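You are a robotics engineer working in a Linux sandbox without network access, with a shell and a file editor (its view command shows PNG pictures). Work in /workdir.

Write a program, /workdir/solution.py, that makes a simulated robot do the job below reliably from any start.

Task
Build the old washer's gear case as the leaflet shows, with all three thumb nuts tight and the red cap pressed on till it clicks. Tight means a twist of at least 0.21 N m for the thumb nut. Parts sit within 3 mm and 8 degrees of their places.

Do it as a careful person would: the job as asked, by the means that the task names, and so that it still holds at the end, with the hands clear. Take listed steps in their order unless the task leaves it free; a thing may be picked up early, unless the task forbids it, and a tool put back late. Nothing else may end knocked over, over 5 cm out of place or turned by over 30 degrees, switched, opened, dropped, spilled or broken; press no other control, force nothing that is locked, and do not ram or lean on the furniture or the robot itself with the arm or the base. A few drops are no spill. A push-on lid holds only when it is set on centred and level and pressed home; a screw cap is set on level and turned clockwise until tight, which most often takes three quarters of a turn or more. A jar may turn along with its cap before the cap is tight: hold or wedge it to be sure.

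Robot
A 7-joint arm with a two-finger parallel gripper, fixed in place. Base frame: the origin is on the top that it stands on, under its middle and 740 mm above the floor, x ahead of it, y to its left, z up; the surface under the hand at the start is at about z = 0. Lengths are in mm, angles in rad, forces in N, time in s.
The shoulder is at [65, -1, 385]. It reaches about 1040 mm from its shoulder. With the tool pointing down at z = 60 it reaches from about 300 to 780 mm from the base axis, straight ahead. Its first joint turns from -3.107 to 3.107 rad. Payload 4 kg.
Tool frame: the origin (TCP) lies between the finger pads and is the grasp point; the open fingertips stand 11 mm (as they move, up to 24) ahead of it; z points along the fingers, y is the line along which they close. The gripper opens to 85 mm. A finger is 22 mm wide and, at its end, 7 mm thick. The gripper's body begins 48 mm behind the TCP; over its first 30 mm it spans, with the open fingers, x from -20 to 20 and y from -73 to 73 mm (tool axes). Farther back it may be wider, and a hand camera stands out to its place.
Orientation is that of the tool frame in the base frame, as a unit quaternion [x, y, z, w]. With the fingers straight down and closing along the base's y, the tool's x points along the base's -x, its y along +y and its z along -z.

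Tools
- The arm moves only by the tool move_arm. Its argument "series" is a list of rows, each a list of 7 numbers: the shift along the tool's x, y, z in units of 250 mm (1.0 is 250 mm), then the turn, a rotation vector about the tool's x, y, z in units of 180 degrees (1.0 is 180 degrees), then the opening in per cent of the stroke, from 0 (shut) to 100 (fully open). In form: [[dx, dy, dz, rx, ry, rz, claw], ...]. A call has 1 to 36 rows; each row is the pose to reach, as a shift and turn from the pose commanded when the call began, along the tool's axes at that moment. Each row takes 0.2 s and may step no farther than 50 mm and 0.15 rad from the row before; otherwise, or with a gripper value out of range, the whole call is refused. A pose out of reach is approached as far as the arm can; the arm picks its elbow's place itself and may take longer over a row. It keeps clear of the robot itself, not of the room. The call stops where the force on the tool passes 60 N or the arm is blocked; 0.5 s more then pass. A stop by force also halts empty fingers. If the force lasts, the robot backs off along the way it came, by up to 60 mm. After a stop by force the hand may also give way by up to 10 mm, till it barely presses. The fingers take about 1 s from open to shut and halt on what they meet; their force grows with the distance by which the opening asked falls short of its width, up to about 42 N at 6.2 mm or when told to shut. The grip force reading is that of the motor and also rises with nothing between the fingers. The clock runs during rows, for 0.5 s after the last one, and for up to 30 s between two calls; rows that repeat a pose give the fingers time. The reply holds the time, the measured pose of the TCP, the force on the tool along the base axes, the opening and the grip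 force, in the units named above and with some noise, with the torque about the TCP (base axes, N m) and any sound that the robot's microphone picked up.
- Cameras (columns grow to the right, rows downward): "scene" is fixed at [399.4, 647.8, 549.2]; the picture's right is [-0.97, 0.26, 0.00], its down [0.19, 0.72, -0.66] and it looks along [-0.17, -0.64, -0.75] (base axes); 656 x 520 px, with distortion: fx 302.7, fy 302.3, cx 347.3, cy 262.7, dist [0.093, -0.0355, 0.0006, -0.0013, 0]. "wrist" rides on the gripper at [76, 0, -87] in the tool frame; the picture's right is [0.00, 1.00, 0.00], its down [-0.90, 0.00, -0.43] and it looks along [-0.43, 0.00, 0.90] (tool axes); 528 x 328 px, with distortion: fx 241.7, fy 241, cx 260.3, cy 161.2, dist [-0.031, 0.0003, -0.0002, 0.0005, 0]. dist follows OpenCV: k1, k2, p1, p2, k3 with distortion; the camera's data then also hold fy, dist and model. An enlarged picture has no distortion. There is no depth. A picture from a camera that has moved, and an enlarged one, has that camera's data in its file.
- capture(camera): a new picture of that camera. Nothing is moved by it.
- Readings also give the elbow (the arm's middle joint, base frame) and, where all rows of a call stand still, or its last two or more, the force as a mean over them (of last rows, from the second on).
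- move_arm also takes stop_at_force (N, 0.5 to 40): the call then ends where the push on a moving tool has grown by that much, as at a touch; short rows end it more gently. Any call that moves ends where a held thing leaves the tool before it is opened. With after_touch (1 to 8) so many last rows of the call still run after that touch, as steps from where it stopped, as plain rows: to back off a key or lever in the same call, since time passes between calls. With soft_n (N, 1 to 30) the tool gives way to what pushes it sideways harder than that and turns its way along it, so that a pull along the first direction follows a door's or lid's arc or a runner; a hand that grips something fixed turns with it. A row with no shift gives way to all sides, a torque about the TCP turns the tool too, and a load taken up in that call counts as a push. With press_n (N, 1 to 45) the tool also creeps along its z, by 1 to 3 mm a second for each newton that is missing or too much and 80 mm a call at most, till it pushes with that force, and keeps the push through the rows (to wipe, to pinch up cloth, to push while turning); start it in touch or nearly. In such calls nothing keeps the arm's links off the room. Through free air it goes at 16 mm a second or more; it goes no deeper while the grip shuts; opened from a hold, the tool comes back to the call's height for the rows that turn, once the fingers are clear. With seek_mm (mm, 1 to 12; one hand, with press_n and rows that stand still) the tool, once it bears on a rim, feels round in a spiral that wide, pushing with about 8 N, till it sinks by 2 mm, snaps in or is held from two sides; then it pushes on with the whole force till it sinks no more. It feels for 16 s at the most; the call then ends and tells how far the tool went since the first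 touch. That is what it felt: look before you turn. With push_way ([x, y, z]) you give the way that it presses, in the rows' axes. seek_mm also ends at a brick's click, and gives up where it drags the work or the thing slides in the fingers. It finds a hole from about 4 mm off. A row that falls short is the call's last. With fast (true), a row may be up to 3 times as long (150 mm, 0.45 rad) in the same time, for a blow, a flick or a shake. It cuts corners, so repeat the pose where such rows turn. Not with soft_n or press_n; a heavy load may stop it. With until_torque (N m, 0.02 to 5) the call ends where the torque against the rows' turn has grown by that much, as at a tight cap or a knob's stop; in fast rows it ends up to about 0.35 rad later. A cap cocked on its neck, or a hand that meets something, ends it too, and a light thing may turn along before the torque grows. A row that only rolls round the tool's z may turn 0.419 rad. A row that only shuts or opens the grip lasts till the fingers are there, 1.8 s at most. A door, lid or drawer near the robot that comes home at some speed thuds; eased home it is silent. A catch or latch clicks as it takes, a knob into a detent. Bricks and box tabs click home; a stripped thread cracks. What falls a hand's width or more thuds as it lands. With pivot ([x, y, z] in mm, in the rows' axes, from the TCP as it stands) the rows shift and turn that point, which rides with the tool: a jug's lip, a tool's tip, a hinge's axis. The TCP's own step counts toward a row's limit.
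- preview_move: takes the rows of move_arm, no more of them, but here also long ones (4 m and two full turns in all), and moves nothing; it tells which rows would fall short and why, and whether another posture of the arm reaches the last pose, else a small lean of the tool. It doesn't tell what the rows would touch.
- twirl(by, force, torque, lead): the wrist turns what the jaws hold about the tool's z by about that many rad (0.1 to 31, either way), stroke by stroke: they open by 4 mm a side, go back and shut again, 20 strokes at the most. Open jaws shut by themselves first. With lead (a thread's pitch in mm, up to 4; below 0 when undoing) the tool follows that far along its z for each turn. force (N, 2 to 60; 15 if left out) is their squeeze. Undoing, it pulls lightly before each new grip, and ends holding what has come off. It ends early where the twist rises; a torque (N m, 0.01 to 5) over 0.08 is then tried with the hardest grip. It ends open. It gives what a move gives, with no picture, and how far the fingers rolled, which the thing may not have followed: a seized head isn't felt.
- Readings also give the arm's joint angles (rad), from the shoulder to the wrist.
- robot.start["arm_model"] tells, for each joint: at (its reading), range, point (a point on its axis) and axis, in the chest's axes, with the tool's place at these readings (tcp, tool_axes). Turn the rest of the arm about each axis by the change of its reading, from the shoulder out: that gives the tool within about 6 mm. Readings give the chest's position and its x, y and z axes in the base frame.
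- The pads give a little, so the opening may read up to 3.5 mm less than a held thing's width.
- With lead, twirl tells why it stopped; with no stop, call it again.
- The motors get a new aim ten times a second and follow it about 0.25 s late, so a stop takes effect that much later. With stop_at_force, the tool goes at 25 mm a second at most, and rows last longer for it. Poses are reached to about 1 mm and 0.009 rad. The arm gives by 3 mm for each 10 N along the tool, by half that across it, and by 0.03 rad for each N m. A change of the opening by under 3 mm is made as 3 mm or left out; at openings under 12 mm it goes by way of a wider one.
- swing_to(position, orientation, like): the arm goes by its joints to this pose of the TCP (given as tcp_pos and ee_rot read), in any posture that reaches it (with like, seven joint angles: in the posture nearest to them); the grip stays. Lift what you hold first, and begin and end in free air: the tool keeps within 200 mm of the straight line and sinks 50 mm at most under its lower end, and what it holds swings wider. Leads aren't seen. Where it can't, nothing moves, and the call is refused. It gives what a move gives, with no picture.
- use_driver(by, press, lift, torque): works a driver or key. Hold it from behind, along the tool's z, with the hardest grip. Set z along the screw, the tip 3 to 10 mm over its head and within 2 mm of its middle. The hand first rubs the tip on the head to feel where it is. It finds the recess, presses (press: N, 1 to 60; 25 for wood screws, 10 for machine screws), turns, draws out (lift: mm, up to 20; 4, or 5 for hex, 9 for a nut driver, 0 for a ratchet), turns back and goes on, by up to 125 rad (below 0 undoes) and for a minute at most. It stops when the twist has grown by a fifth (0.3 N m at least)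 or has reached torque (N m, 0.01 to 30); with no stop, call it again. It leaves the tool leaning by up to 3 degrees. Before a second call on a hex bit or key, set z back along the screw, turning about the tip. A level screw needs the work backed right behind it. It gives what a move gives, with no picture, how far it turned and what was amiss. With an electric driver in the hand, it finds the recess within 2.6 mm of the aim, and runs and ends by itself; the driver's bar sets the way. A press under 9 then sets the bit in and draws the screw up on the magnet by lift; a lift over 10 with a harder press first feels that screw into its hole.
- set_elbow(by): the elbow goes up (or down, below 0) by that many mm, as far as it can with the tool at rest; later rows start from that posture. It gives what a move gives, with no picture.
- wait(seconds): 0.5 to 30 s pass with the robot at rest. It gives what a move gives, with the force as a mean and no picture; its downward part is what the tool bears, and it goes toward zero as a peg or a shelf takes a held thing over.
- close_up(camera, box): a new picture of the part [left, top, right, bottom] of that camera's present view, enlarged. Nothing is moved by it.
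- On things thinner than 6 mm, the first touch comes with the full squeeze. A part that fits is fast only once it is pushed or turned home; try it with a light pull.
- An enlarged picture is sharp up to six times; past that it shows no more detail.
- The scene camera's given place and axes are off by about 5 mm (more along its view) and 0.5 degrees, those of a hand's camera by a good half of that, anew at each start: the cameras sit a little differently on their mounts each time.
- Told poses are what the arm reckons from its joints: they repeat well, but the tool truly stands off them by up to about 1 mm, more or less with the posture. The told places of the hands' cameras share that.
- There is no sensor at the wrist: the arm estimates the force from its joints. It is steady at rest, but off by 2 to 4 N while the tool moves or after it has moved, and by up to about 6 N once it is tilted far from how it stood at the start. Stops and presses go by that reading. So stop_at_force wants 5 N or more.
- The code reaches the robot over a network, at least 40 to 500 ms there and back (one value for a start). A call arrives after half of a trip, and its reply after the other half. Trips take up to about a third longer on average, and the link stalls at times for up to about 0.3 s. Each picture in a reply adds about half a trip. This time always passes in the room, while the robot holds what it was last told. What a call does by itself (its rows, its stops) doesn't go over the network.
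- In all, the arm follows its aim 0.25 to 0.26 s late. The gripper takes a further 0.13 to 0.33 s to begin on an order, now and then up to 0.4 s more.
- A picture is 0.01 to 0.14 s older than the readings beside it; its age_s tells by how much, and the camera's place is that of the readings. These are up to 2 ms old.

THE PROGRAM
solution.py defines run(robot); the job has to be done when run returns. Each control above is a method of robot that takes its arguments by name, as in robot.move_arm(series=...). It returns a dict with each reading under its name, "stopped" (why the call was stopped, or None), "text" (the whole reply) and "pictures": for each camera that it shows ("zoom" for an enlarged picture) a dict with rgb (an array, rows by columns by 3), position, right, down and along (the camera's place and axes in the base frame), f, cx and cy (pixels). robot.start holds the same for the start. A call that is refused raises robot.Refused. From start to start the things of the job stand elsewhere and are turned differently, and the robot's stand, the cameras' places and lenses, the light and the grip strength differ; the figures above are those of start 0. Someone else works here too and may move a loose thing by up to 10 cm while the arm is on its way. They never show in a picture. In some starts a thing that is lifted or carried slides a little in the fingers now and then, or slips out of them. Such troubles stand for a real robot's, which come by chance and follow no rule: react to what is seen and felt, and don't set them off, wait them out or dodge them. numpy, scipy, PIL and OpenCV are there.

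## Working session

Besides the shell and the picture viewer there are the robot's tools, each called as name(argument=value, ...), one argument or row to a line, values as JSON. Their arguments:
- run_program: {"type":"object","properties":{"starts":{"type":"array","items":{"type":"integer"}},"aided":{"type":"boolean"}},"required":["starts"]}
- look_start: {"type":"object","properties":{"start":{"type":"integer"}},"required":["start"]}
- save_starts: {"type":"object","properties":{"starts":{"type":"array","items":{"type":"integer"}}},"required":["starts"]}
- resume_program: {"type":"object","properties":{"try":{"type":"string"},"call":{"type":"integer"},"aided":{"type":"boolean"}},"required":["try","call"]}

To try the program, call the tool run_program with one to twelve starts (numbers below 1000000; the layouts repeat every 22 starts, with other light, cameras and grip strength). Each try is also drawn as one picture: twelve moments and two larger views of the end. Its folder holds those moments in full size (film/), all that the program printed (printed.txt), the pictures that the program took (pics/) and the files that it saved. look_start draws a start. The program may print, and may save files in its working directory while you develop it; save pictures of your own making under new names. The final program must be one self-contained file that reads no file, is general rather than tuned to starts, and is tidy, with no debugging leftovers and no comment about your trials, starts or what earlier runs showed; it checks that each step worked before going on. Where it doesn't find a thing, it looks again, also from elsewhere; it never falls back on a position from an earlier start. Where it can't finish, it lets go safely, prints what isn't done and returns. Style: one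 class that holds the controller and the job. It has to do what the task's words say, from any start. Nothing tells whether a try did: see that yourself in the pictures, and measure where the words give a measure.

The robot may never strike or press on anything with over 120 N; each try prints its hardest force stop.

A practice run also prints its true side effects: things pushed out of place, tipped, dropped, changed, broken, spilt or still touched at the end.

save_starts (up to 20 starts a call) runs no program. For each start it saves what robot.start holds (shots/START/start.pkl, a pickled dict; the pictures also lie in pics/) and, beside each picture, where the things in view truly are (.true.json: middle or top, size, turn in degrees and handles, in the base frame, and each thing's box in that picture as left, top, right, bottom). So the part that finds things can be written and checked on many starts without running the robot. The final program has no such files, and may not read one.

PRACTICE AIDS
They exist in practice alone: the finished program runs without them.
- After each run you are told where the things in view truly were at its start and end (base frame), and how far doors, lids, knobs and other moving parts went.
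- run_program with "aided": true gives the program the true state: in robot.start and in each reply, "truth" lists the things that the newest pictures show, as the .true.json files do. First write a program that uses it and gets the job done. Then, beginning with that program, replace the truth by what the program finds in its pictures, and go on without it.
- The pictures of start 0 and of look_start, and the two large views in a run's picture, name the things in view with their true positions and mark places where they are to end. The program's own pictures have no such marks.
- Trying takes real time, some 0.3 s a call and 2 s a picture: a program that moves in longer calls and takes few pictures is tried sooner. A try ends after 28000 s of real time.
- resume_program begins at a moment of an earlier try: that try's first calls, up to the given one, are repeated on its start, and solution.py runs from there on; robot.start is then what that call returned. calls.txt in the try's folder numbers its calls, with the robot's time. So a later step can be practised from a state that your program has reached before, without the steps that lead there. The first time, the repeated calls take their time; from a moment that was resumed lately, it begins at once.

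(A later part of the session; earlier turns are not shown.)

run_program(
  starts=[0,1,2,6,7,8,9,10,12],
  aided=true,
)

```text
start 0: the program ran to its end; ended at 786 s after 450 calls; force stops 0; side effects: none; picture: runs/017_start0/film.png
truly, at the start (base frame, mm): thrust bearing middle [478.0, 472.0, 20.0], turned -180.0 degrees; thrust bearing middle [528.0, 472.0, 20.0], turned -180.0 degrees; flanged bush middle [485.0, 415.0, 26.0], turned -180.0 degrees; planet gear middle [215.0, 465.0, 21.0], turned -180.0 degrees; flanged bush middle [540.0, 415.0, 26.0], turned -180.0 degrees; planet gear middle [153.0, 465.0, 21.0], turned -180.0 degrees; flanged bush middle [595.0, 415.0, 26.0], turned -180.0 degrees; planet gear middle [91.0, 465.0, 21.0], turned -180.0 degrees; flanged bush middle [650.0, 415.0, 26.0], turned -180.0 degrees; planet gear middle [29.0, 465.0, 21.0], turned -180.0 degrees; sun gear shaft middle [485.0, 340.0, 51.0], turned -180.0 degrees; ring gear middle [615.0, 298.0, 27.0], turned -180.0 degrees; gear case cover middle [160.0, 303.0, 19.0], turned 180.0 degrees; shaft seal middle [25.0, 270.0, 20.0], turned -180.0 degrees; belt pulley middle [28.0, 345.0, 16.0], turned -180.0 degrees; thumb nut middle [585.0, 472.0, 16.0], turned -180.0 degrees
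truly, at the end (base frame, mm): thrust bearing middle [478.0, 472.0, 20.0], turned 180.0 degrees; thrust bearing middle [528.0, 472.0, 20.0], turned 180.0 degrees; flanged bush middle [485.0, 415.0, 26.0], turned 180.0 degrees; planet gear middle [215.0, 465.0, 21.0], turned 180.0 degrees; flanged bush middle [540.0, 415.0, 26.0], turned 180.0 degrees; planet gear middle [153.0, 465.0, 21.0], turned 180.0 degrees; flanged bush middle [595.0, 415.0, 26.0], turned 180.0 degrees; planet gear middle [91.0, 465.0, 21.0], turned 180.0 degrees; flanged bush middle [650.0, 415.0, 26.0], turned 180.0 degrees; planet gear middle [29.0, 465.0, 21.0], turned 180.0 degrees; sun gear shaft middle [485.0, 340.0, 51.0], turned 180.0 degrees; ring gear middle [350.0, 346.0, 41.0], turned -142.0 degrees; gear case cover middle [350.0, 334.0, 70.0], turned 180.0 degrees; shaft seal middle [25.0, 270.0, 20.0], turned 180.0 degrees; belt pulley middle [28.0, 345.0, 16.0], turned 180.0 degrees; thumb nut middle [412.0, 380.0, 73.0], turned 83.0 degrees
The gear case is built: the thumb nuts are tight and the cap has clicked.

start 1: the program ran to its end; ended at 686 s after 450 calls; force stops 0; side effects: none; picture: runs/017_start1/film.png
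truly, at the start (base frame, mm): thrust bearing middle [478.0, 472.0, 20.0], turned -180.0 degrees; thrust bearing middle [528.0, 472.0, 20.0], turned -180.0 degrees; flanged bush middle [485.0, 415.0, 26.0], turned -180.0 degrees; planet gear middle [215.0, 465.0, 21.0], turned -180.0 degrees; flanged bush middle [540.0, 415.0, 26.0], turned -180.0 degrees; planet gear middle [153.0, 465.0, 21.0], turned -180.0 degrees; flanged bush middle [595.0, 415.0, 26.0], turned -180.0 degrees; planet gear middle [91.0, 465.0, 21.0], turned -180.0 degrees; flanged bush middle [650.0, 415.0, 26.0], turned -180.0 degrees; planet gear middle [29.0, 465.0, 21.0], turned -180.0 degrees; sun gear shaft middle [485.0, 340.0, 51.0], turned -180.0 degrees; ring gear middle [615.0, 298.0, 27.0], turned -180.0 degrees; gear case cover middle [160.0, 303.0, 19.0], turned 180.0 degrees; shaft seal middle [25.0, 270.0, 20.0], turned -180.0 degrees; belt pulley middle [28.0, 345.0, 16.0], turned -180.0 degrees; thumb nut middle [585.0, 472.0, 16.0], turned -180.0 degrees
truly, at the end (base frame, mm): thrust bearing middle [478.0, 472.0, 20.0], turned 180.0 degrees; thrust bearing middle [528.0, 472.0, 20.0], turned 180.0 degrees; flanged bush middle [485.0, 415.0, 26.0], turned 180.0 degrees; planet gear middle [215.0, 465.0, 21.0], turned 180.0 degrees; flanged bush middle [540.0, 415.0, 26.0], turned 180.0 degrees; planet gear middle [153.0, 465.0, 21.0], turned 180.0 degrees; flanged bush middle [595.0, 415.0, 26.0], turned 180.0 degrees; planet gear middle [91.0, 465.0, 21.0], turned 180.0 degrees; flanged bush middle [650.0, 415.0, 26.0], turned 180.0 degrees; planet gear middle [29.0, 465.0, 21.0], turned 180.0 degrees; sun gear shaft middle [485.0, 340.0, 51.0], turned 180.0 degrees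; ring gear middle [350.0, 345.0, 41.0], turned -143.0 degrees; gear case cover middle [350.0, 333.0, 70.0], turned 180.0 degrees; shaft seal middle [25.0, 270.0, 20.0], turned 180.0 degrees; belt pulley middle [28.0, 345.0, 16.0], turned 180.0 degrees; thumb nut middle [412.0, 381.0, 73.0], turned 91.0 degrees
The gear case is built: the thumb nuts are tight and the cap has clicked.

start 2: the program ran to its end; ended at 809 s after 482 calls; force stops 0; side effects: none; picture: runs/017_start2/film.png
truly, at the start (base frame, mm): thrust bearing middle [478.0, 472.0, 20.0], turned -180.0 degrees; thrust bearing middle [528.0, 472.0, 20.0], turned -180.0 degrees; flanged bush middle [485.0, 415.0, 26.0], turned -180.0 degrees; planet gear middle [215.0, 465.0, 21.0], turned -180.0 degrees; flanged bush middle [540.0, 415.0, 26.0], turned -180.0 degrees; planet gear middle [153.0, 465.0, 21.0], turned -180.0 degrees; flanged bush middle [595.0, 415.0, 26.0], turned -180.0 degrees; planet gear middle [91.0, 465.0, 21.0], turned -180.0 degrees; flanged bush middle [650.0, 415.0, 26.0], turned -180.0 degrees; planet gear middle [29.0, 465.0, 21.0], turned -180.0 degrees; sun gear shaft middle [485.0, 340.0, 51.0], turned -180.0 degrees; ring gear middle [615.0, 298.0, 27.0], turned -180.0 degrees; gear case cover middle [160.0, 303.0, 19.0], turned 180.0 degrees; shaft seal middle [25.0, 270.0, 20.0], turned -180.0 degrees; belt pulley middle [28.0, 345.0, 16.0], turned -180.0 degrees; thumb nut middle [585.0, 472.0, 16.0], turned -180.0 degrees
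truly, at the end (base frame, mm): thrust bearing middle [478.0, 472.0, 20.0], turned 180.0 degrees; thrust bearing middle [528.0, 472.0, 20.0], turned 180.0 degrees; flanged bush middle [485.0, 415.0, 26.0], turned 180.0 degrees; planet gear middle [215.0, 465.0, 21.0], turned 180.0 degrees; flanged bush middle [540.0, 415.0, 26.0], turned 180.0 degrees; planet gear middle [153.0, 465.0, 21.0], turned 180.0 degrees; flanged bush middle [595.0, 415.0, 26.0], turned 180.0 degrees; planet gear middle [91.0, 465.0, 21.0], turned 180.0 degrees; flanged bush middle [650.0, 415.0, 26.0], turned 180.0 degrees; planet gear middle [29.0, 465.0, 21.0], turned 180.0 degrees; sun gear shaft middle [485.0, 340.0, 51.0], turned 180.0 degrees; ring gear middle [350.0, 346.0, 41.0], turned -139.0 degrees; gear case cover middle [350.0, 333.0, 70.0], turned 180.0 degrees; shaft seal middle [25.0, 270.0, 20.0], turned 180.0 degrees; belt pulley middle [28.0, 345.0, 16.0], turned 180.0 degrees; thumb nut middle [412.0, 380.0, 73.0], turned 92.0 degrees
nut: stopped in row 11: the held thing left the tool; the commanded pose is now the measured one
nut: it is no longer where it was
nut: it is no longer where it was
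nut: it is no longer where it was
nut: it is no longer where it was
nut: it is no longer where it was
The gear case is built: the thumb nuts are tight and the cap has clicked.

start 6: the program ran to its end; ended at 225 s after 106 calls; force stops 0; side effects: gear pulley is still touched; picture: runs/017_start6/film.png
truly, at the start (base frame, mm): thrust bearing middle [478.0, 472.0, 20.0], turned -180.0 degrees; thrust bearing middle [528.0, 472.0, 20.0], turned -180.0 degrees; flanged bush middle [485.0, 415.0, 26.0], turned -180.0 degrees; planet gear middle [215.0, 465.0, 21.0], turned -180.0 degrees; flanged bush middle [540.0, 415.0, 26.0], turned -180.0 degrees; planet gear middle [153.0, 465.0, 21.0], turned -180.0 degrees; flanged bush middle [595.0, 415.0, 26.0], turned -180.0 degrees; planet gear middle [91.0, 465.0, 21.0], turned -180.0 degrees; flanged bush middle [650.0, 415.0, 26.0], turned -180.0 degrees; planet gear middle [29.0, 465.0, 21.0], turned -180.0 degrees; sun gear shaft middle [485.0, 340.0, 51.0], turned -180.0 degrees; ring gear middle [615.0, 298.0, 27.0], turned -180.0 degrees; gear case cover middle [160.0, 303.0, 19.0], turned 180.0 degrees; shaft seal middle [25.0, 270.0, 20.0], turned -180.0 degrees; belt pulley middle [28.0, 345.0, 16.0], turned -180.0 degrees; thumb nut middle [585.0, 472.0, 16.0], turned -180.0 degrees
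truly, at the end (base frame, mm): thrust bearing middle [307.0, 333.0, 27.0], turned 167.0 degrees; thrust bearing middle [528.0, 472.0, 20.0], turned 180.0 degrees; flanged bush middle [326.0, 471.0, 26.0], turned 158.0 degrees; planet gear middle [397.0, 463.0, 21.0], turned -140.0 degrees; flanged bush middle [540.0, 415.0, 26.0], turned 180.0 degrees; planet gear middle [369.0, 491.0, 21.0], turned 132.0 degrees; flanged bush middle [595.0, 415.0, 26.0], turned 180.0 degrees; planet gear middle [91.0, 465.0, 21.0], turned 180.0 degrees; flanged bush middle [650.0, 415.0, 26.0], turned 180.0 degrees; planet gear middle [29.0, 465.0, 21.0], turned 180.0 degrees; sun gear shaft middle [318.0, 462.0, 19.0], turned -105.0 degrees; ring gear middle [615.0, 298.0, 27.0], turned 180.0 degrees; gear case cover middle [160.0, 303.0, 19.0], turned 180.0 degrees; shaft seal middle [89.0, 418.0, 13.0], turned -176.0 degrees; belt pulley middle [468.0, 282.0, 83.0], turned 178.0 degrees; thumb nut middle [393.0, 329.0, 30.0], turned -147.0 degrees
The gear case is built: the thumb nuts are tight and the cap has clicked.
While withdrawing: a pose was out of reach
While withdrawing: a pose was out of reach
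While withdrawing: a pose was out of reach

start 7: the program ran to its end; ended at 351 s after 174 calls; force stops 0; side effects: none; picture: runs/017_start7/film.png
truly, at the start (base frame, mm): thrust bearing middle [478.0, 472.0, 20.0], turned -180.0 degrees; thrust bearing middle [528.0, 472.0, 20.0], turned -180.0 degrees; flanged bush middle [485.0, 415.0, 26.0], turned -180.0 degrees; planet gear middle [215.0, 465.0, 21.0], turned -180.0 degrees; flanged bush middle [540.0, 415.0, 26.0], turned -180.0 degrees; planet gear middle [153.0, 465.0, 21.0], turned -180.0 degrees; flanged bush middle [595.0, 415.0, 26.0], turned -180.0 degrees; planet gear middle [91.0, 465.0, 21.0], turned -180.0 degrees; flanged bush middle [650.0, 415.0, 26.0], turned -180.0 degrees; planet gear middle [29.0, 465.0, 21.0], turned -180.0 degrees; sun gear shaft middle [485.0, 340.0, 51.0], turned -180.0 degrees; ring gear middle [615.0, 298.0, 27.0], turned -180.0 degrees; gear case cover middle [160.0, 303.0, 19.0], turned 180.0 degrees; shaft seal middle [25.0, 270.0, 20.0], turned -180.0 degrees; belt pulley middle [28.0, 345.0, 16.0], turned -180.0 degrees; thumb nut middle [585.0, 472.0, 16.0], turned -180.0 degrees
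truly, at the end (base frame, mm): thrust bearing middle [350.0, 346.0, 27.0], turned 180.0 degrees; thrust bearing middle [425.0, 283.0, 13.0], turned -146.0 degrees; flanged bush middle [382.0, 346.0, 40.0], turned 135.0 degrees; planet gear middle [407.0, 472.0, 21.0], turned 159.0 degrees; flanged bush middle [350.0, 377.0, 40.0], turned 180.0 degrees; planet gear middle [437.0, 420.0, 21.0], turned -179.0 degrees; flanged bush middle [344.0, 442.0, 17.0], turned -128.0 degrees; planet gear middle [91.0, 465.0, 21.0], turned -180.0 degrees; flanged bush middle [650.0, 415.0, 26.0], turned -180.0 degrees; planet gear middle [29.0, 465.0, 21.0], turned -180.0 degrees; sun gear shaft middle [338.0, 477.0, 19.0], turned -14.0 degrees; ring gear middle [615.0, 298.0, 27.0], turned 180.0 degrees; gear case cover middle [160.0, 303.0, 19.0], turned -180.0 degrees; shaft seal middle [329.0, 324.0, 27.0], turned 116.0 degrees; belt pulley middle [528.0, 405.0, 27.0], turned -177.0 degrees; thumb nut middle [539.0, 381.0, 16.0], turned -179.0 degrees
The gear case is built: the thumb nuts are tight and the cap has clicked.

start 8: the program ran to its end; ended at 1084 s after 375 calls; force stops 0; side effects: none; picture: runs/017_start8/film.png
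truly, at the start (base frame, mm): thrust bearing middle [478.0, 472.0, 20.0], turned -180.0 degrees; thrust bearing middle [528.0, 472.0, 20.0], turned -180.0 degrees; flanged bush middle [485.0, 415.0, 26.0], turned -180.0 degrees; planet gear middle [215.0, 465.0, 21.0], turned -180.0 degrees; flanged bush middle [540.0, 415.0, 26.0], turned -180.0 degrees; planet gear middle [153.0, 465.0, 21.0], turned -180.0 degrees; flanged bush middle [595.0, 415.0, 26.0], turned -180.0 degrees; planet gear middle [91.0, 465.0, 21.0], turned -180.0 degrees; flanged bush middle [650.0, 415.0, 26.0], turned -180.0 degrees; planet gear middle [29.0, 465.0, 21.0], turned -180.0 degrees; sun gear shaft middle [485.0, 340.0, 51.0], turned -180.0 degrees; ring gear middle [615.0, 298.0, 27.0], turned -180.0 degrees; gear case cover middle [160.0, 303.0, 19.0], turned 180.0 degrees; shaft seal middle [25.0, 270.0, 20.0], turned -180.0 degrees; belt pulley middle [28.0, 345.0, 16.0], turned -180.0 degrees; thumb nut middle [585.0, 472.0, 16.0], turned -180.0 degrees
truly, at the end (base frame, mm): thrust bearing middle [350.0, 346.0, 27.0], turned 179.0 degrees; thrust bearing middle [528.0, 472.0, 20.0], turned -180.0 degrees; flanged bush middle [381.0, 345.0, 40.0], turned 136.0 degrees; planet gear middle [215.0, 465.0, 21.0], turned 180.0 degrees; flanged bush middle [540.0, 415.0, 26.0], turned 180.0 degrees; planet gear middle [153.0, 465.0, 21.0], turned 180.0 degrees; flanged bush middle [595.0, 415.0, 26.0], turned 180.0 degrees; planet gear middle [91.0, 465.0, 21.0], turned 180.0 degrees; flanged bush middle [350.0, 377.0, 40.0], turned 179.0 degrees; planet gear middle [29.0, 465.0, 21.0], turned 180.0 degrees; sun gear shaft middle [485.0, 340.0, 51.0], turned 180.0 degrees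; ring gear middle [615.0, 298.0, 27.0], turned 180.0 degrees; gear case cover middle [160.0, 303.0, 19.0], turned 180.0 degrees; shaft seal middle [25.0, 270.0, 20.0], turned -180.0 degrees; belt pulley middle [28.0, 345.0, 16.0], turned 180.0 degrees; thumb nut middle [585.0, 472.0, 16.0], turned 180.0 degrees
bush: a pose was out of reach
bush: it was not found
bush: a pose was out of reach
bush: a pose was out of reach
bush: a pose was out of reach
bush: it was not found
bush: a pose was out of reach
bush: it is no longer where it was
bush: it is no longer where it was
bush: it was not found
bush: a pose was out of reach
bush: a pose was out of reach
bush: a pose was out of reach
bush: a pose was out of reach
bush: a pose was out of reach
bush: it is no longer where it was
Not finished: the bush could not be fitted. Still to be fitted: 1 bearing, 2 bush, 4 planet, 1 sun, 1 ring, 1 cover, 3 nut, 1 seal, 1 pulley, 1 cap.

start 9: the program ran to its end; ended at 271 s after 145 calls; force stops 0; side effects: gear bush1 on the floor; picture: runs/017_start9/film.png
truly, at the start (base frame, mm): thrust bearing middle [478.0, 472.0, 20.0], turned -180.0 degrees; thrust bearing middle [528.0, 472.0, 20.0], turned -180.0 degrees; flanged bush middle [485.0, 415.0, 26.0], turned -180.0 degrees; planet gear middle [215.0, 465.0, 21.0], turned -180.0 degrees; flanged bush middle [540.0, 415.0, 26.0], turned -180.0 degrees; planet gear middle [153.0, 465.0, 21.0], turned -180.0 degrees; flanged bush middle [595.0, 415.0, 26.0], turned -180.0 degrees; planet gear middle [91.0, 465.0, 21.0], turned -180.0 degrees; flanged bush middle [650.0, 415.0, 26.0], turned -180.0 degrees; planet gear middle [29.0, 465.0, 21.0], turned -180.0 degrees; sun gear shaft middle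 [485.0, 340.0, 51.0], turned -180.0 degrees; ring gear middle [615.0, 298.0, 27.0], turned -180.0 degrees; gear case cover middle [160.0, 303.0, 19.0], turned 180.0 degrees; shaft seal middle [25.0, 270.0, 20.0], turned -180.0 degrees; belt pulley middle [28.0, 345.0, 16.0], turned -180.0 degrees; thumb nut middle [585.0, 472.0, 16.0], turned -180.0 degrees
truly, at the end (base frame, mm): thrust bearing middle [430.0, 283.0, 13.0], turned -149.0 degrees; thrust bearing middle [528.0, 472.0, 20.0], turned -180.0 degrees; flanged bush middle [526.0, 679.0, -731.0], turned 33.0 degrees; planet gear middle [407.0, 466.0, 21.0], turned 130.0 degrees; flanged bush middle [540.0, 415.0, 26.0], turned -180.0 degrees; planet gear middle [691.0, 381.0, 21.0], turned 134.0 degrees; flanged bush middle [595.0, 415.0, 26.0], turned -180.0 degrees; planet gear middle [91.0, 465.0, 21.0], turned -180.0 degrees; flanged bush middle [650.0, 415.0, 26.0], turned -180.0 degrees; planet gear middle [29.0, 465.0, 21.0], turned -180.0 degrees; sun gear shaft middle [293.0, 469.0, 19.0], turned -99.0 degrees; ring gear middle [615.0, 298.0, 27.0], turned -180.0 degrees; gear case cover middle [160.0, 303.0, 19.0], turned -180.0 degrees; shaft seal middle [69.0, 421.0, 13.0], turned -131.0 degrees; belt pulley middle [478.0, 269.0, 24.0], turned -176.0 degrees; thumb nut middle [548.0, 379.0, 20.0], turned -89.0 degrees
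The gear case is built: the thumb nuts are tight and the cap has clicked.

start 10: the program ran to its end; ended at 501 s after 243 calls; force stops 0; side effects: none; picture: runs/017_start10/film.png
truly, at the start (base frame, mm): thrust bearing middle [478.0, 472.0, 20.0], turned -180.0 degrees; thrust bearing middle [528.0, 472.0, 20.0], turned -180.0 degrees; flanged bush middle [485.0, 415.0, 26.0], turned -180.0 degrees; planet gear middle [215.0, 465.0, 21.0], turned -180.0 degrees; flanged bush middle [540.0, 415.0, 26.0], turned -180.0 degrees; planet gear middle [153.0, 465.0, 21.0], turned -180.0 degrees; flanged bush middle [595.0, 415.0, 26.0], turned -180.0 degrees; planet gear middle [91.0, 465.0, 21.0], turned -180.0 degrees; flanged bush middle [650.0, 415.0, 26.0], turned -180.0 degrees; planet gear middle [29.0, 465.0, 21.0], turned -180.0 degrees; sun gear shaft middle [485.0, 340.0, 51.0], turned -180.0 degrees; ring gear middle [615.0, 298.0, 27.0], turned -180.0 degrees; gear case cover middle [160.0, 303.0, 19.0], turned 180.0 degrees; shaft seal middle [25.0, 270.0, 20.0], turned -180.0 degrees; belt pulley middle [28.0, 345.0, 16.0], turned -180.0 degrees; thumb nut middle [585.0, 472.0, 16.0], turned -180.0 degrees
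truly, at the end (base frame, mm): thrust bearing middle [350.0, 345.0, 27.0], turned -179.0 degrees; thrust bearing middle [423.0, 276.0, 13.0], turned -131.0 degrees; flanged bush middle [350.0, 377.0, 40.0], turned -173.0 degrees; planet gear middle [404.0, 473.0, 21.0], turned 162.0 degrees; flanged bush middle [319.0, 345.0, 40.0], turned -134.0 degrees; planet gear middle [689.0, 380.0, 21.0], turned -170.0 degrees; flanged bush middle [286.0, 445.0, 17.0], turned 27.0 degrees; planet gear middle [91.0, 465.0, 21.0], turned -180.0 degrees; flanged bush middle [650.0, 415.0, 26.0], turned -180.0 degrees; planet gear middle [29.0, 465.0, 21.0], turned -180.0 degrees; sun gear shaft middle [347.0, 487.0, 19.0], turned 74.0 degrees; ring gear middle [673.0, 291.0, 27.0], turned 180.0 degrees; gear case cover middle [294.0, 302.0, 45.0], turned 174.0 degrees; shaft seal middle [304.0, 419.0, 24.0], turned -153.0 degrees; belt pulley middle [220.0, 263.0, 16.0], turned -157.0 degrees; thumb nut middle [543.0, 383.0, 16.0], turned -82.0 degrees
The gear case is built: the thumb nuts are tight and the cap has clicked.

start 12: the program ran to its end; ended at 244 s after 129 calls; force stops 0; side effects: gear sun on the floor; picture: runs/017_start12/film.png
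truly, at the start (base frame, mm): thrust bearing middle [478.0, 472.0, 20.0], turned -180.0 degrees; thrust bearing middle [528.0, 472.0, 20.0], turned -180.0 degrees; flanged bush middle [485.0, 415.0, 26.0], turned -180.0 degrees; planet gear middle [215.0, 465.0, 21.0], turned -180.0 degrees; flanged bush middle [540.0, 415.0, 26.0], turned -180.0 degrees; planet gear middle [153.0, 465.0, 21.0], turned -180.0 degrees; flanged bush middle [595.0, 415.0, 26.0], turned -180.0 degrees; planet gear middle [91.0, 465.0, 21.0], turned -180.0 degrees; flanged bush middle [650.0, 415.0, 26.0], turned -180.0 degrees; planet gear middle [29.0, 465.0, 21.0], turned -180.0 degrees; sun gear shaft middle [485.0, 340.0, 51.0], turned -180.0 degrees; ring gear middle [615.0, 298.0, 27.0], turned -180.0 degrees; gear case cover middle [160.0, 303.0, 19.0], turned 180.0 degrees; shaft seal middle [25.0, 270.0, 20.0], turned -180.0 degrees; belt pulley middle [28.0, 345.0, 16.0], turned -180.0 degrees; thumb nut middle [585.0, 472.0, 16.0], turned -180.0 degrees
truly, at the end (base frame, mm): thrust bearing middle [478.0, 472.0, 20.0], turned 180.0 degrees; thrust bearing middle [528.0, 472.0, 20.0], turned -180.0 degrees; flanged bush middle [371.0, 501.0, 17.0], turned 121.0 degrees; planet gear middle [242.0, 363.0, 23.0], turned 9.0 degrees; flanged bush middle [540.0, 415.0, 26.0], turned 180.0 degrees; planet gear middle [689.0, 380.0, 21.0], turned -130.0 degrees; flanged bush middle [595.0, 415.0, 26.0], turned 180.0 degrees; planet gear middle [91.0, 465.0, 21.0], turned -180.0 degrees; flanged bush middle [650.0, 415.0, 26.0], turned 180.0 degrees; planet gear middle [29.0, 465.0, 21.0], turned -180.0 degrees; ring gear middle [627.0, 321.0, 27.0], turned -160.0 degrees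; gear case cover middle [160.0, 303.0, 19.0], turned 180.0 degrees; shaft seal middle [70.0, 417.0, 13.0], turned -130.0 degrees; belt pulley middle [126.0, 249.0, 20.0], turned -137.0 degrees; thumb nut middle [153.0, 423.0, 22.0], turned 47.0 degrees; thumb nut middle [635.0, 472.0, 16.0], turned 180.0 degrees
The gear case is built: the thumb nuts are tight and the cap has clicked.
```

```bash
cd /workdir && wc -l dev/main.py && sed -n 1,420p dev/main.py
```

```text
1251 dev/main.py
"""Assemble the washer's gear case as its leaflet shows.

Every part is a turned shape with a known half section.  The program finds the parts by
fitting the edges of those shapes to the wrist camera's pictures, measures each part again
in the hand beside the pin that it goes on, feels it home and checks it in a last picture.
Lengths are in mm, angles in rad; a pose is a 4 x 4 matrix in the robot's base frame, and a
part's own frame has its origin in the middle of its foot and z up its axis.
"""
from collections import namedtuple
from types import SimpleNamespace

import cv2
import numpy as np
from scipy.ndimage import maximum_filter
from scipy.optimize import least_squares
from scipy.spatial.transform import Rotation

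# Colours as the least and the most of (log red/green, log blue/green, log relative brightness).
GREY = (-.15, -.15, -9), (.17, .15, 9)
DARK = (-.15, -.15, -9), (.2, .15, .25)
LIGHT = (-.15, -.25, .1), (.17, .15, 9)
RED = (.45, -.4, -9), (9, .3, 9)
BLUE = (-9, .2, -9), (-.1, 9, 9)
BRASS = (0, -9, -9), (.9, -.5, 9)
GREEN = (-.6, -.45, -9), (-.12, -.05, 9)

# section: corners (radius, height, how crisp that edge looks); width and depth: of the grip.
Kind = namedtuple('Kind', 'section colour width depth', defaults=(GREY, 0, 0))
KINDS = {
    'bearing': Kind([(6.2, 0, 0), (13, 0, 0), (13, 9.3, .5), (12.4, 10, 1), (7.2, 10, 1),
                     (6.2, 9, .5)], LIGHT, 26, 8),
    'bush': Kind([(4.2, 0, 0), (10, 0, .3), (10, 9.3, .5), (9.4, 10, .5), (7, 10, .3),
                  (7, 34.8, .5), (6, 36, 1), (4.2, 36, 1)], BRASS, 14, 18),
    'planet': Kind([(7.2, 0, 0), (16.8, 0, .2), (16.2, 16, .3), (11, 16, 0), (11, 25.3, .3),
                    (10.5, 26, .6), (7.2, 26, 1)], LIGHT, 22, 8.5),
    'sun': Kind([(0, 0, 0), (14.5, 0, .2), (14.5, 16, .3), (6, 16, .3), (6, 83.4, 1),
                 (4.6, 85, 1), (0, 85, 0)], GREY, 12, 28),
    'ring': Kind([(48.5, 0, 0), (58, 0, .3), (58, 37, .5), (56.9, 38, 1), (49.8, 38, 1),
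                  (48.5, 36.7, 0)], DARK, 10.4, 6.5),
    'cover': Kind([(6.2, 0, 0), (60, 0, 0), (60, 4, .3), (59, 5, 1), (19, 5, .3), (19, 20, .5),
                   (18, 21, 1), (6.2, 21, 1)], GREY, 38, 11),
    'nut': Kind([(4.5, 0, 0), (14.1, 0, 0), (14.1, 15, .2), (13.4, 16, 1), (4.5, 16, 1)],
                DARK, 28, 11),
    'seal': Kind([(6.2, 0, 0), (15, 0, .5), (15, 9, 1), (14.45, 10, .5), (7.25, 10, .5),
                  (6.2, 8.7, 1)], BLUE, 30, 8),
    'pulley': Kind([(6.2, 0, 0), (27.8, 0, .3), (27.8, 15.5, .3), (27.5, 16, 1), (7.4, 16, 1),
                    (6.2, 15, .5)], GREY, 56, 13),
    'cap': Kind([(0, 0, 0), (11, 0, 0), (11, .8, .5), (11, 14, 1), (9, 16, 1), (0, 16, 0)],
                RED, 22, 12),
    'base': Kind([(0, 0, 0), (82, 0, .3), (82, 13, .5), (80.9, 14, 1), (62.5, 14, 0),
                  (62.5, 18, .5), (58.5, 18, .5), (58.5, 14, .5), (0, 14, 0)]),
    'post': Kind([(0, 0, 0), (6, 0, 0), (6, 19.8, .4), (4.85, 21, 1), (0, 21, 0)]),
    'pin': Kind([(0, 0, 0), (4, 0, 0), (4, 34, .4), (3.08, 35, 1), (0, 35, 0)]),
    'stud': Kind([(0, 0, 0), (4, 0, 0), (4, 59, .4), (3.08, 60, 1), (0, 60, 0)]),
    'pin tip': Kind([(0, 0, 0), (4, 0, 0), (4, 5, .4), (3.08, 6, 1), (0, 6, 0)]),
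    'post tip': Kind([(0, 0, 0), (6, 0, 0), (6, 4.8, .4), (4.85, 6, 1), (0, 6, 0)]),
    'bush tip': Kind([(4.2, 0, 0), (7, 0, 0), (7, 4.8, .5), (6, 6, 1), (4.2, 6, 1)]),
    'sun tip': Kind([(0, 0, 0), (6, 0, 0), (6, 4.4, .7), (4.6, 6, 1), (0, 6, 0)]),
}
PARTS = [name for name, kind in KINDS.items() if kind.width]
COUNTS = dict.fromkeys(PARTS, 1) | {'bearing': 2, 'bush': 4, 'planet': 4, 'nut': 3}
PRESS_FITS = 'bearing', 'seal', 'cap'
SLACK = {'ring': 2, 'nut': 13}       # how high over its seat a part may be left unpressed
TIPS = {'pin': 'pin tip', 'stud': 'pin tip', 'post': 'post tip', 'bush': 'bush tip',
        'sun': 'sun tip'}
PLATE = 14                   # height of the base's plate, on which post, pins and studs stand
PIN_CIRCLE, STUD_CIRCLE = 31.5, 71
EAR_RIMS, EAR_TOP = (4.9, 12.4), 5
RING_WALL = 53.25            # radius of the middle of the ring gear's wall
PITCH = 1.25                 # of the studs' thread
TIGHT = .21                  # N m
STROKE = 85                  # the gripper's widest opening
LEANS = -.63, 1.08           # how far the hand can lean before camera or wrist meet the mat
UP = np.array([0., 0, 1])

Thing = namedtuple('Thing', 'name pose likeness', defaults=(1.,))


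class Setback(Exception):
    """A step did not work out; it can be tried again."""


def frame(origin=(0, 0, 0), turn=(0, 0, 0)):
    """The pose with this origin, turned by this rotation vector."""
    pose = np.eye(4)
    pose[:3, :3], pose[:3, 3] = Rotation.from_rotvec(turn).as_matrix(), origin
    return pose


def apply(pose, points):
    return np.asarray(points, float) @ pose[:3, :3].T + pose[:3, 3]


def turned(pose, turn, about):
    """The pose after a turn about a point of the base frame."""
    return frame(about, turn) @ frame(-np.asarray(about)) @ pose


def tool_pose(stance):
    """The tool's pose for (x, y, z, yaw, lean); yaw and lean point to the camera's side."""
    down = frame(stance[:3], UP * stance[3]) @ frame(turn=(np.pi, 0, 0))
    return down @ frame(turn=(0, stance[4], 0))


def wrapped(angle, about=0., period=2 * np.pi):
    return about + (angle - about + period / 2) % period - period / 2


def level(angle):
    """Level unit vectors at these compass angles."""
    return np.stack([np.cos(angle), np.sin(angle), 0 * angle], -1)


def spaced(count, start=0.):
    return start + np.arange(count) * 2 * np.pi / count


def square(span, step):
    """Level shifts on a square grid."""
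    ticks = np.arange(-round(span / step), round(span / step) + 1) * step
    return np.stack(np.meshgrid(ticks, ticks, [0.], indexing='ij'), -1)[:, :, 0]


def height(name):
    return max(corner[1] for corner in KINDS[name].section)


def radius(name):
    return STUD_CIRCLE + 13 if name == 'cover' else max(c[0] for c in KINDS[name].section)


def top(thing):
    return apply(thing.pose, UP * height(thing.name))


def middle(thing):
    return apply(thing.pose, UP * height(thing.name) / 2)


def over(thing, z):
    """The thing's pose, raised by this much."""
    return frame(UP * z) @ thing.pose


def surface(thing):
    """Points all over a thing, in the base frame."""
    corners = np.array(KINDS[thing.name].section)[:, :2]
    rims = [rim for a, b in zip(corners, corners[1:])
            for rim in np.linspace(a, b, int(np.linalg.norm(b - a) / 8) + 2)[1:]]
    points = [r * level(spaced(int(r) + 10)) + UP * z for r, z in rims]
    if thing.name == 'cover':
        points += [ear * STUD_CIRCLE + r * level(spaced(20)) + UP * EAR_TOP
                   for ear in level(spaced(3)) for r in EAR_RIMS]
    return apply(thing.pose, np.vstack(points))


def overlap(one, other):
    """Whether two things would take up the same room."""
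    if np.linalg.norm(middle(one) - middle(other)) < 8:
        return True
    for a, b in ((one, other), (other, one)):
        x, y, z = apply(np.linalg.inv(b.pose), surface(a)).T
        section = KINDS[b.name].section
        hollow = section[0][0] + 2 if b.name == 'ring' else -1
        for (r, low, _), (_, high, _) in zip(section, section[1:]):
            if ((hollow < np.hypot(x, y)) & (np.hypot(x, y) < r - 3)
                    & (low + 2 < z) & (z < high - 2)).any():
                return True
    return False


def resting(name, turn, spot):
    """The pose of a part that is turned from upright and rests with its middle over the spot."""
    thing = Thing(name, frame(turn=turn))
    return frame(spot - np.r_[middle(thing)[:2], surface(thing)[:, 2].min()]) @ thing.pose


def attitudes(name):
    """Turns from upright in which a fallen part may come to rest."""
    tilts = (.2, .4) if radius(name) > 30 else (.35, .7, 1.05, 1.35, 1.65, 2.1, 2.6)
    turns = [tilt * way for tilt in tilts for way in level(spaced(int(26 * np.sin(tilt)) + 2))]
    flipped = [(np.pi, 0, 0)] * (name in ('bush', 'planet', 'cap'))
    return [(0, 0, 0)] + turns + flipped


def fingertip(gap):
    """How far the fingertips stand ahead of the TCP at this opening."""
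    return np.sqrt(57.5 ** 2 - (gap / 2 - 5.7) ** 2) - 33


def hand_boxes(gap):
    """The low and high corners of boxes that fill the hand, in the tool's frame with y >= 0."""
    side, tip = gap / 2, fingertip(gap)
    return np.array([[(-11, side, tip - 6), (11, side + 7, tip)],
                     [(-11, side, tip - 30), (11, side + 14, tip - 6)],
                     [(-20, side, tip - 42), (20, side + 24, tip - 25)],
                     [(-20, side, -48), (20, min(side + 40, 73), tip - 42)],
                     [(-20, 0, -78), (20, 73, -48)],
                     [(-45, 0, -330), (45, 50, -78)],
                     [(40, 0, -115), (100, 45, -62)]]).transpose(1, 0, 2)


def camera_pose(picture):
    axes = Rotation.from_matrix(np.c_[picture['right'], picture['down'], picture['along']])
    return frame(picture['position'], axes.as_rotvec())


def hues(rgb):
    """A picture in the terms in which the colours above are given."""
    logs = np.log(cv2.GaussianBlur(rgb, (0, 0), .8).astype(np.float32) + 8)
    brightness = logs.max(2) - np.median(logs.max(2))
    return np.dstack([logs[..., ::2] - logs[..., 1:2], brightness])


def is_colour(values, colour):
    return ((values > colour[0]) & (values < colour[1])).all(-1)


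def sample(image, pixels):
    """The image at these pixels (complex: column + i row), for a 2-D array of them."""
    return cv2.remap(image, pixels.real.astype(np.float32), pixels.imag.astype(np.float32),
                     cv2.INTER_LINEAR)


class Builder:
    def __init__(self, robot):
        self.robot = robot
        self.snapped = False         # whether a snap was heard since the last grasp
        self.read(robot.start)
        self.adopt_reading()
        self.opening = self.gap
        self.lens = robot.start['pictures']['wrist']
        self.eye = np.linalg.inv(self.tool) @ camera_pose(self.lens)
        self.mount = np.eye(4)       # how the wrist camera sits off its told place
        model = robot.start['arm_model']
        shoulder, elbow, wrist = np.array(model['point'])[1::2]
        self.shoulder = shoulder + robot.start['chest position']
        self.arm_length = np.linalg.norm(elbow - shoulder) + np.linalg.norm(wrist - elbow)
        self.hand_length = np.linalg.norm(wrist - model['tcp'])
        self.floor = 0.              # height of the mat
        self.front = self.goal[3]    # the yaw that keeps the camera on the mat's free side
        self.mat = self.mat_size = None
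        self.backdrop = None         # points of a slope behind the mat, where the leaflet stands
        self.built, self.loose = [], []
        self.held = None             # the Thing in the hand, with its pose in the tool's frame
        self.last_seen = None        # where to begin looking for a part that is missing
        self.tried = []              # stances in which the present part was gripped or pushed
        self.refuted = []            # places where a close look showed no such part
        self.doubts = []             # what could not be made sure of

    # ------------------------------------------------------------------ moving

    def read(self, reply):
        self.tool = frame(reply['tcp_pos'], Rotation.from_quat(reply['ee_rot']).as_rotvec())
        self.gap, self.torque = reply['finger_gap'], reply['ft_torque'][2]
        self.snapped |= 'snap' in reply['text'] or 'click' in reply['text']
        return reply

    def adopt_reading(self):
        """Go on from the measured pose, as the arm does after a stop."""
        azimuth = np.arctan2(self.tool[1, 3], self.tool[0, 3])
        yaw = wrapped(np.arctan2(self.tool[0, 1], -self.tool[1, 1]), azimuth)
        self.aim = self.tool.copy()
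        self.goal = np.r_[self.tool[:3, 3], yaw, np.arctan2(self.tool[2, 0], -self.tool[2, 2])]

    def send(self, rows, **options):
        """Run rows of (shift, turn); True if they ended at the force or torque asked for."""
        series = [[*(np.asarray(shift) / 250).tolist(), *(np.asarray(turn) / np.pi).tolist(),
                   float(np.clip(100 * self.opening / STROKE, 0, 100))] for shift, turn in rows]
        reply = self.read(self.robot.move_arm(series=series, **options))
        stopped = reply['stopped'] or ''
        if options and 'asked' in stopped:
            return True
        if stopped or 'out of reach' in reply['text']:
            self.adopt_reading()
            raise Setback(stopped or 'a pose was out of reach')
        return False

    def move(self, *stances, step=45., free=True, guard=None):
        """Go through these stances; True if a guarded move up or down met something.

        Rows count from the commanded pose, which is tracked in `aim`; in free air it is
        drawn toward the measured pose, so that what error is left gets smaller.
        """
        path = [self.goal]
        for stance in stances:
            change = stance - path[-1]
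            count = max(np.linalg.norm(change[:3]) / step, np.linalg.norm(change[3:]) / .13, 1)
            path += list(np.linspace(path[-1], stance, int(np.ceil(count)) + 1)[1:])
        for first in range(1, len(path), 22):
            piece = path[first:first + 22]
            poses = [np.linalg.inv(self.aim) @ tool_pose(stance) for stance in piece]
            met = self.send([(pose[:3, 3], Rotation.from_matrix(pose[:3, :3]).as_rotvec())
                             for pose in poses], **({'stop_at_force': guard} if guard else {}))
            self.goal = piece[-1].copy()
            if met:
                self.goal[2] = self.tool[2, 3]
            self.aim = tool_pose(self.goal)
            if met:
                return True
        if free and not guard:
            error = np.linalg.inv(self.aim) @ self.tool
            self.aim = self.aim @ frame(.5 * error[:3, 3],
                                        .3 * Rotation.from_matrix(error[:3, :3]).as_rotvec())
        return False

    def rise_to(self, z, **options):
        return self.move(np.r_[self.goal[:2], z, self.goal[3:]], **options)

    def grip(self, opening):
        self.opening = opening
        self.send([((0, 0, 0), (0, 0, 0))])

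    def touch(self, lowest):
        """Sink till the fingertips rest firmly on something; how high they stand there."""
        for _ in range(3):
            self.rise_to(lowest, step=3, guard=7)
            touched = self.tool[2, 3]
            self.rise_to(touched - 3, free=False)
            if self.tool[2, 3] > touched - 1.2:
                return self.tool[2, 3] - fingertip(self.opening)
        raise Setback('nothing was felt where it should be')

    def release(self):
        """Take the load off the arm and open the fingers a little."""
        self.rise_to(max(self.tool[2, 3] - 1, self.goal[2]), free=False)
        self.grip(max(self.gap, self.opening) + 6)

    def roll(self, angle, sink=0., **options):
        """Roll the upright hand clockwise from above; True if it ended at the torque asked for."""
        count = int(abs(angle) / .41) + 1
        shares = np.arange(1, count + 1) / count
        met = self.send([(UP * sink * share, UP * angle * share) for share in shares], **options)
        if met:
            self.adopt_reading()
        else:
            self.goal -= 0, 0, sink, angle, 0
            self.aim = self.aim @ frame(UP * sink, UP * angle)
        return met

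    def azimuth(self, point):
        return wrapped(np.arctan2(*(point - self.shoulder)[1::-1]), self.front)

    def reaches(self, stance):
        wrist = apply(tool_pose(stance), (0, 0, -self.hand_length))
        return (260 < np.linalg.norm(wrist - self.shoulder) < self.arm_length - 25
                and abs(stance[3] - self.azimuth(wrist)) < 2.6)

    def clear_height(self, stance):
        """The least height of the TCP at which hand and load pass over everything here."""
        below = fingertip(min(self.opening, self.gap)) + 11 * abs(stance[4])
        width = self.gap / 2 + 55 + 200 * (abs(stance[4]) > .4)
        if self.held:
            pose = tool_pose(np.r_[0, 0, 0, stance[3:]]) @ self.held.pose
            load = surface(Thing(self.held.name, pose))
            spread = np.hypot(*load.T[:2]).max()
            below, width = max(below, .08 * spread - load[:, 2].min()), max(width, spread + 20)
        tops = [middle(thing)[2] + height(thing.name) / 2 * abs(thing.pose[2, 2])
                + radius(thing.name) * np.hypot(*thing.pose[:2, 2])
                for things, doubt in ((self.built, 0), (self.loose, 60)) for thing in things
                if np.linalg.norm(middle(thing)[:2] - stance[:2])
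                < width + radius(thing.name) + doubt]
        return max(tops + [self.floor + height('ring')]) + 12 + below

    def withdraw(self):
        """Rise straight out of whatever is near, unless the hand is clear already."""
        if self.goal[2] < self.clear_height(self.goal) - 1:
            self.rise_to(self.clear_height(self.goal))

    def travel(self, stance):
        """Go straight up, across as low as is safe, and stop above or at the stance."""
        corners = [self.goal, stance]
        if max(abs(self.goal[4]), abs(stance[4])) > .4:
            corners[1:1] = [np.r_[corner[:4], 0] for corner in corners]
        path = np.vstack([
            np.linspace(a, b, 2 + int(max(np.linalg.norm((b - a)[:2]) / 30, abs(b - a)[4] / .13)))
            for a, b in zip(corners, corners[1:])])
        heights = np.array([self.clear_height(point) for point in path])
        heights[0], heights[-1] = max(heights[0], self.goal[2]), max(heights[-1], stance[2])
        end = np.r_[stance[:2], heights[-1], stance[3:]]
        apart = abs(np.arange(len(path)) - np.arange(len(path))[:, None]).clip(1) - 1
        heights = (heights - 25 * apart).max(1)
        path[:, 2] = np.minimum(np.maximum.accumulate(heights),
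                                np.maximum.accumulate(heights[::-1])[::-1])
        self.move(*path, end)

    def roomiest(self, choices, gap, skip=None):
        """Of (cost, stance) choices, the stance that is cheapest once crowding is counted in."""
        things = [surface(thing) for thing in self.built + self.loose if thing is not skip]
        things.append(self.backdrop)
        points, firsts = np.vstack(things), np.cumsum([0] + [len(some) for some in things[:-1]])
        low, high = hand_boxes(gap)
        best, least = None, np.inf
        for cost, stance in sorted(choices, key=lambda choice: choice[0]):
            if cost < least and self.reaches(stance) and self.reaches(stance + (0, 0, 80, 0, 0)):
                local = apply(np.linalg.inv(tool_pose(stance)), points)[:, None]
                local[..., 1] = abs(local[..., 1])
                room = np.linalg.norm(local - local.clip(low, high), axis=2).min(1)
                cost += ((7 - np.minimum.reduceat(room, firsts)).clip(0) ** 2).sum()
                cost += 150 * (room < 1).any()
                if cost < least:
                    best, least = stance, cost
        if best is None:
            raise Setback('the place is out of reach')
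        return best

    def yaws(self, span=90, step=7.5):
        """(cost, yaw) for yaws round the one that keeps the camera on the mat's free side."""
        turns = np.radians(np.arange(-span, span + 1, step))
        return zip(4 * abs(turns), self.front + turns)

    # ------------------------------------------------------------------ seeing

    def look(self, points, margin):
        """An enlarged wrist picture of these points with a margin round them."""
        around = (np.reshape(points, (-1, 1, 3)) + margin * level(spaced(8))).reshape(-1, 3)
        local = apply(np.linalg.inv(self.tool @ self.eye @ self.mount), around)
        pixels = self.lens['f'] * local[:, :2] / local[:, 2:].clip(10)
        pixels += self.lens['cx'], self.lens['cy']
        full = np.array(self.lens['rgb'].shape[1::-1])
```

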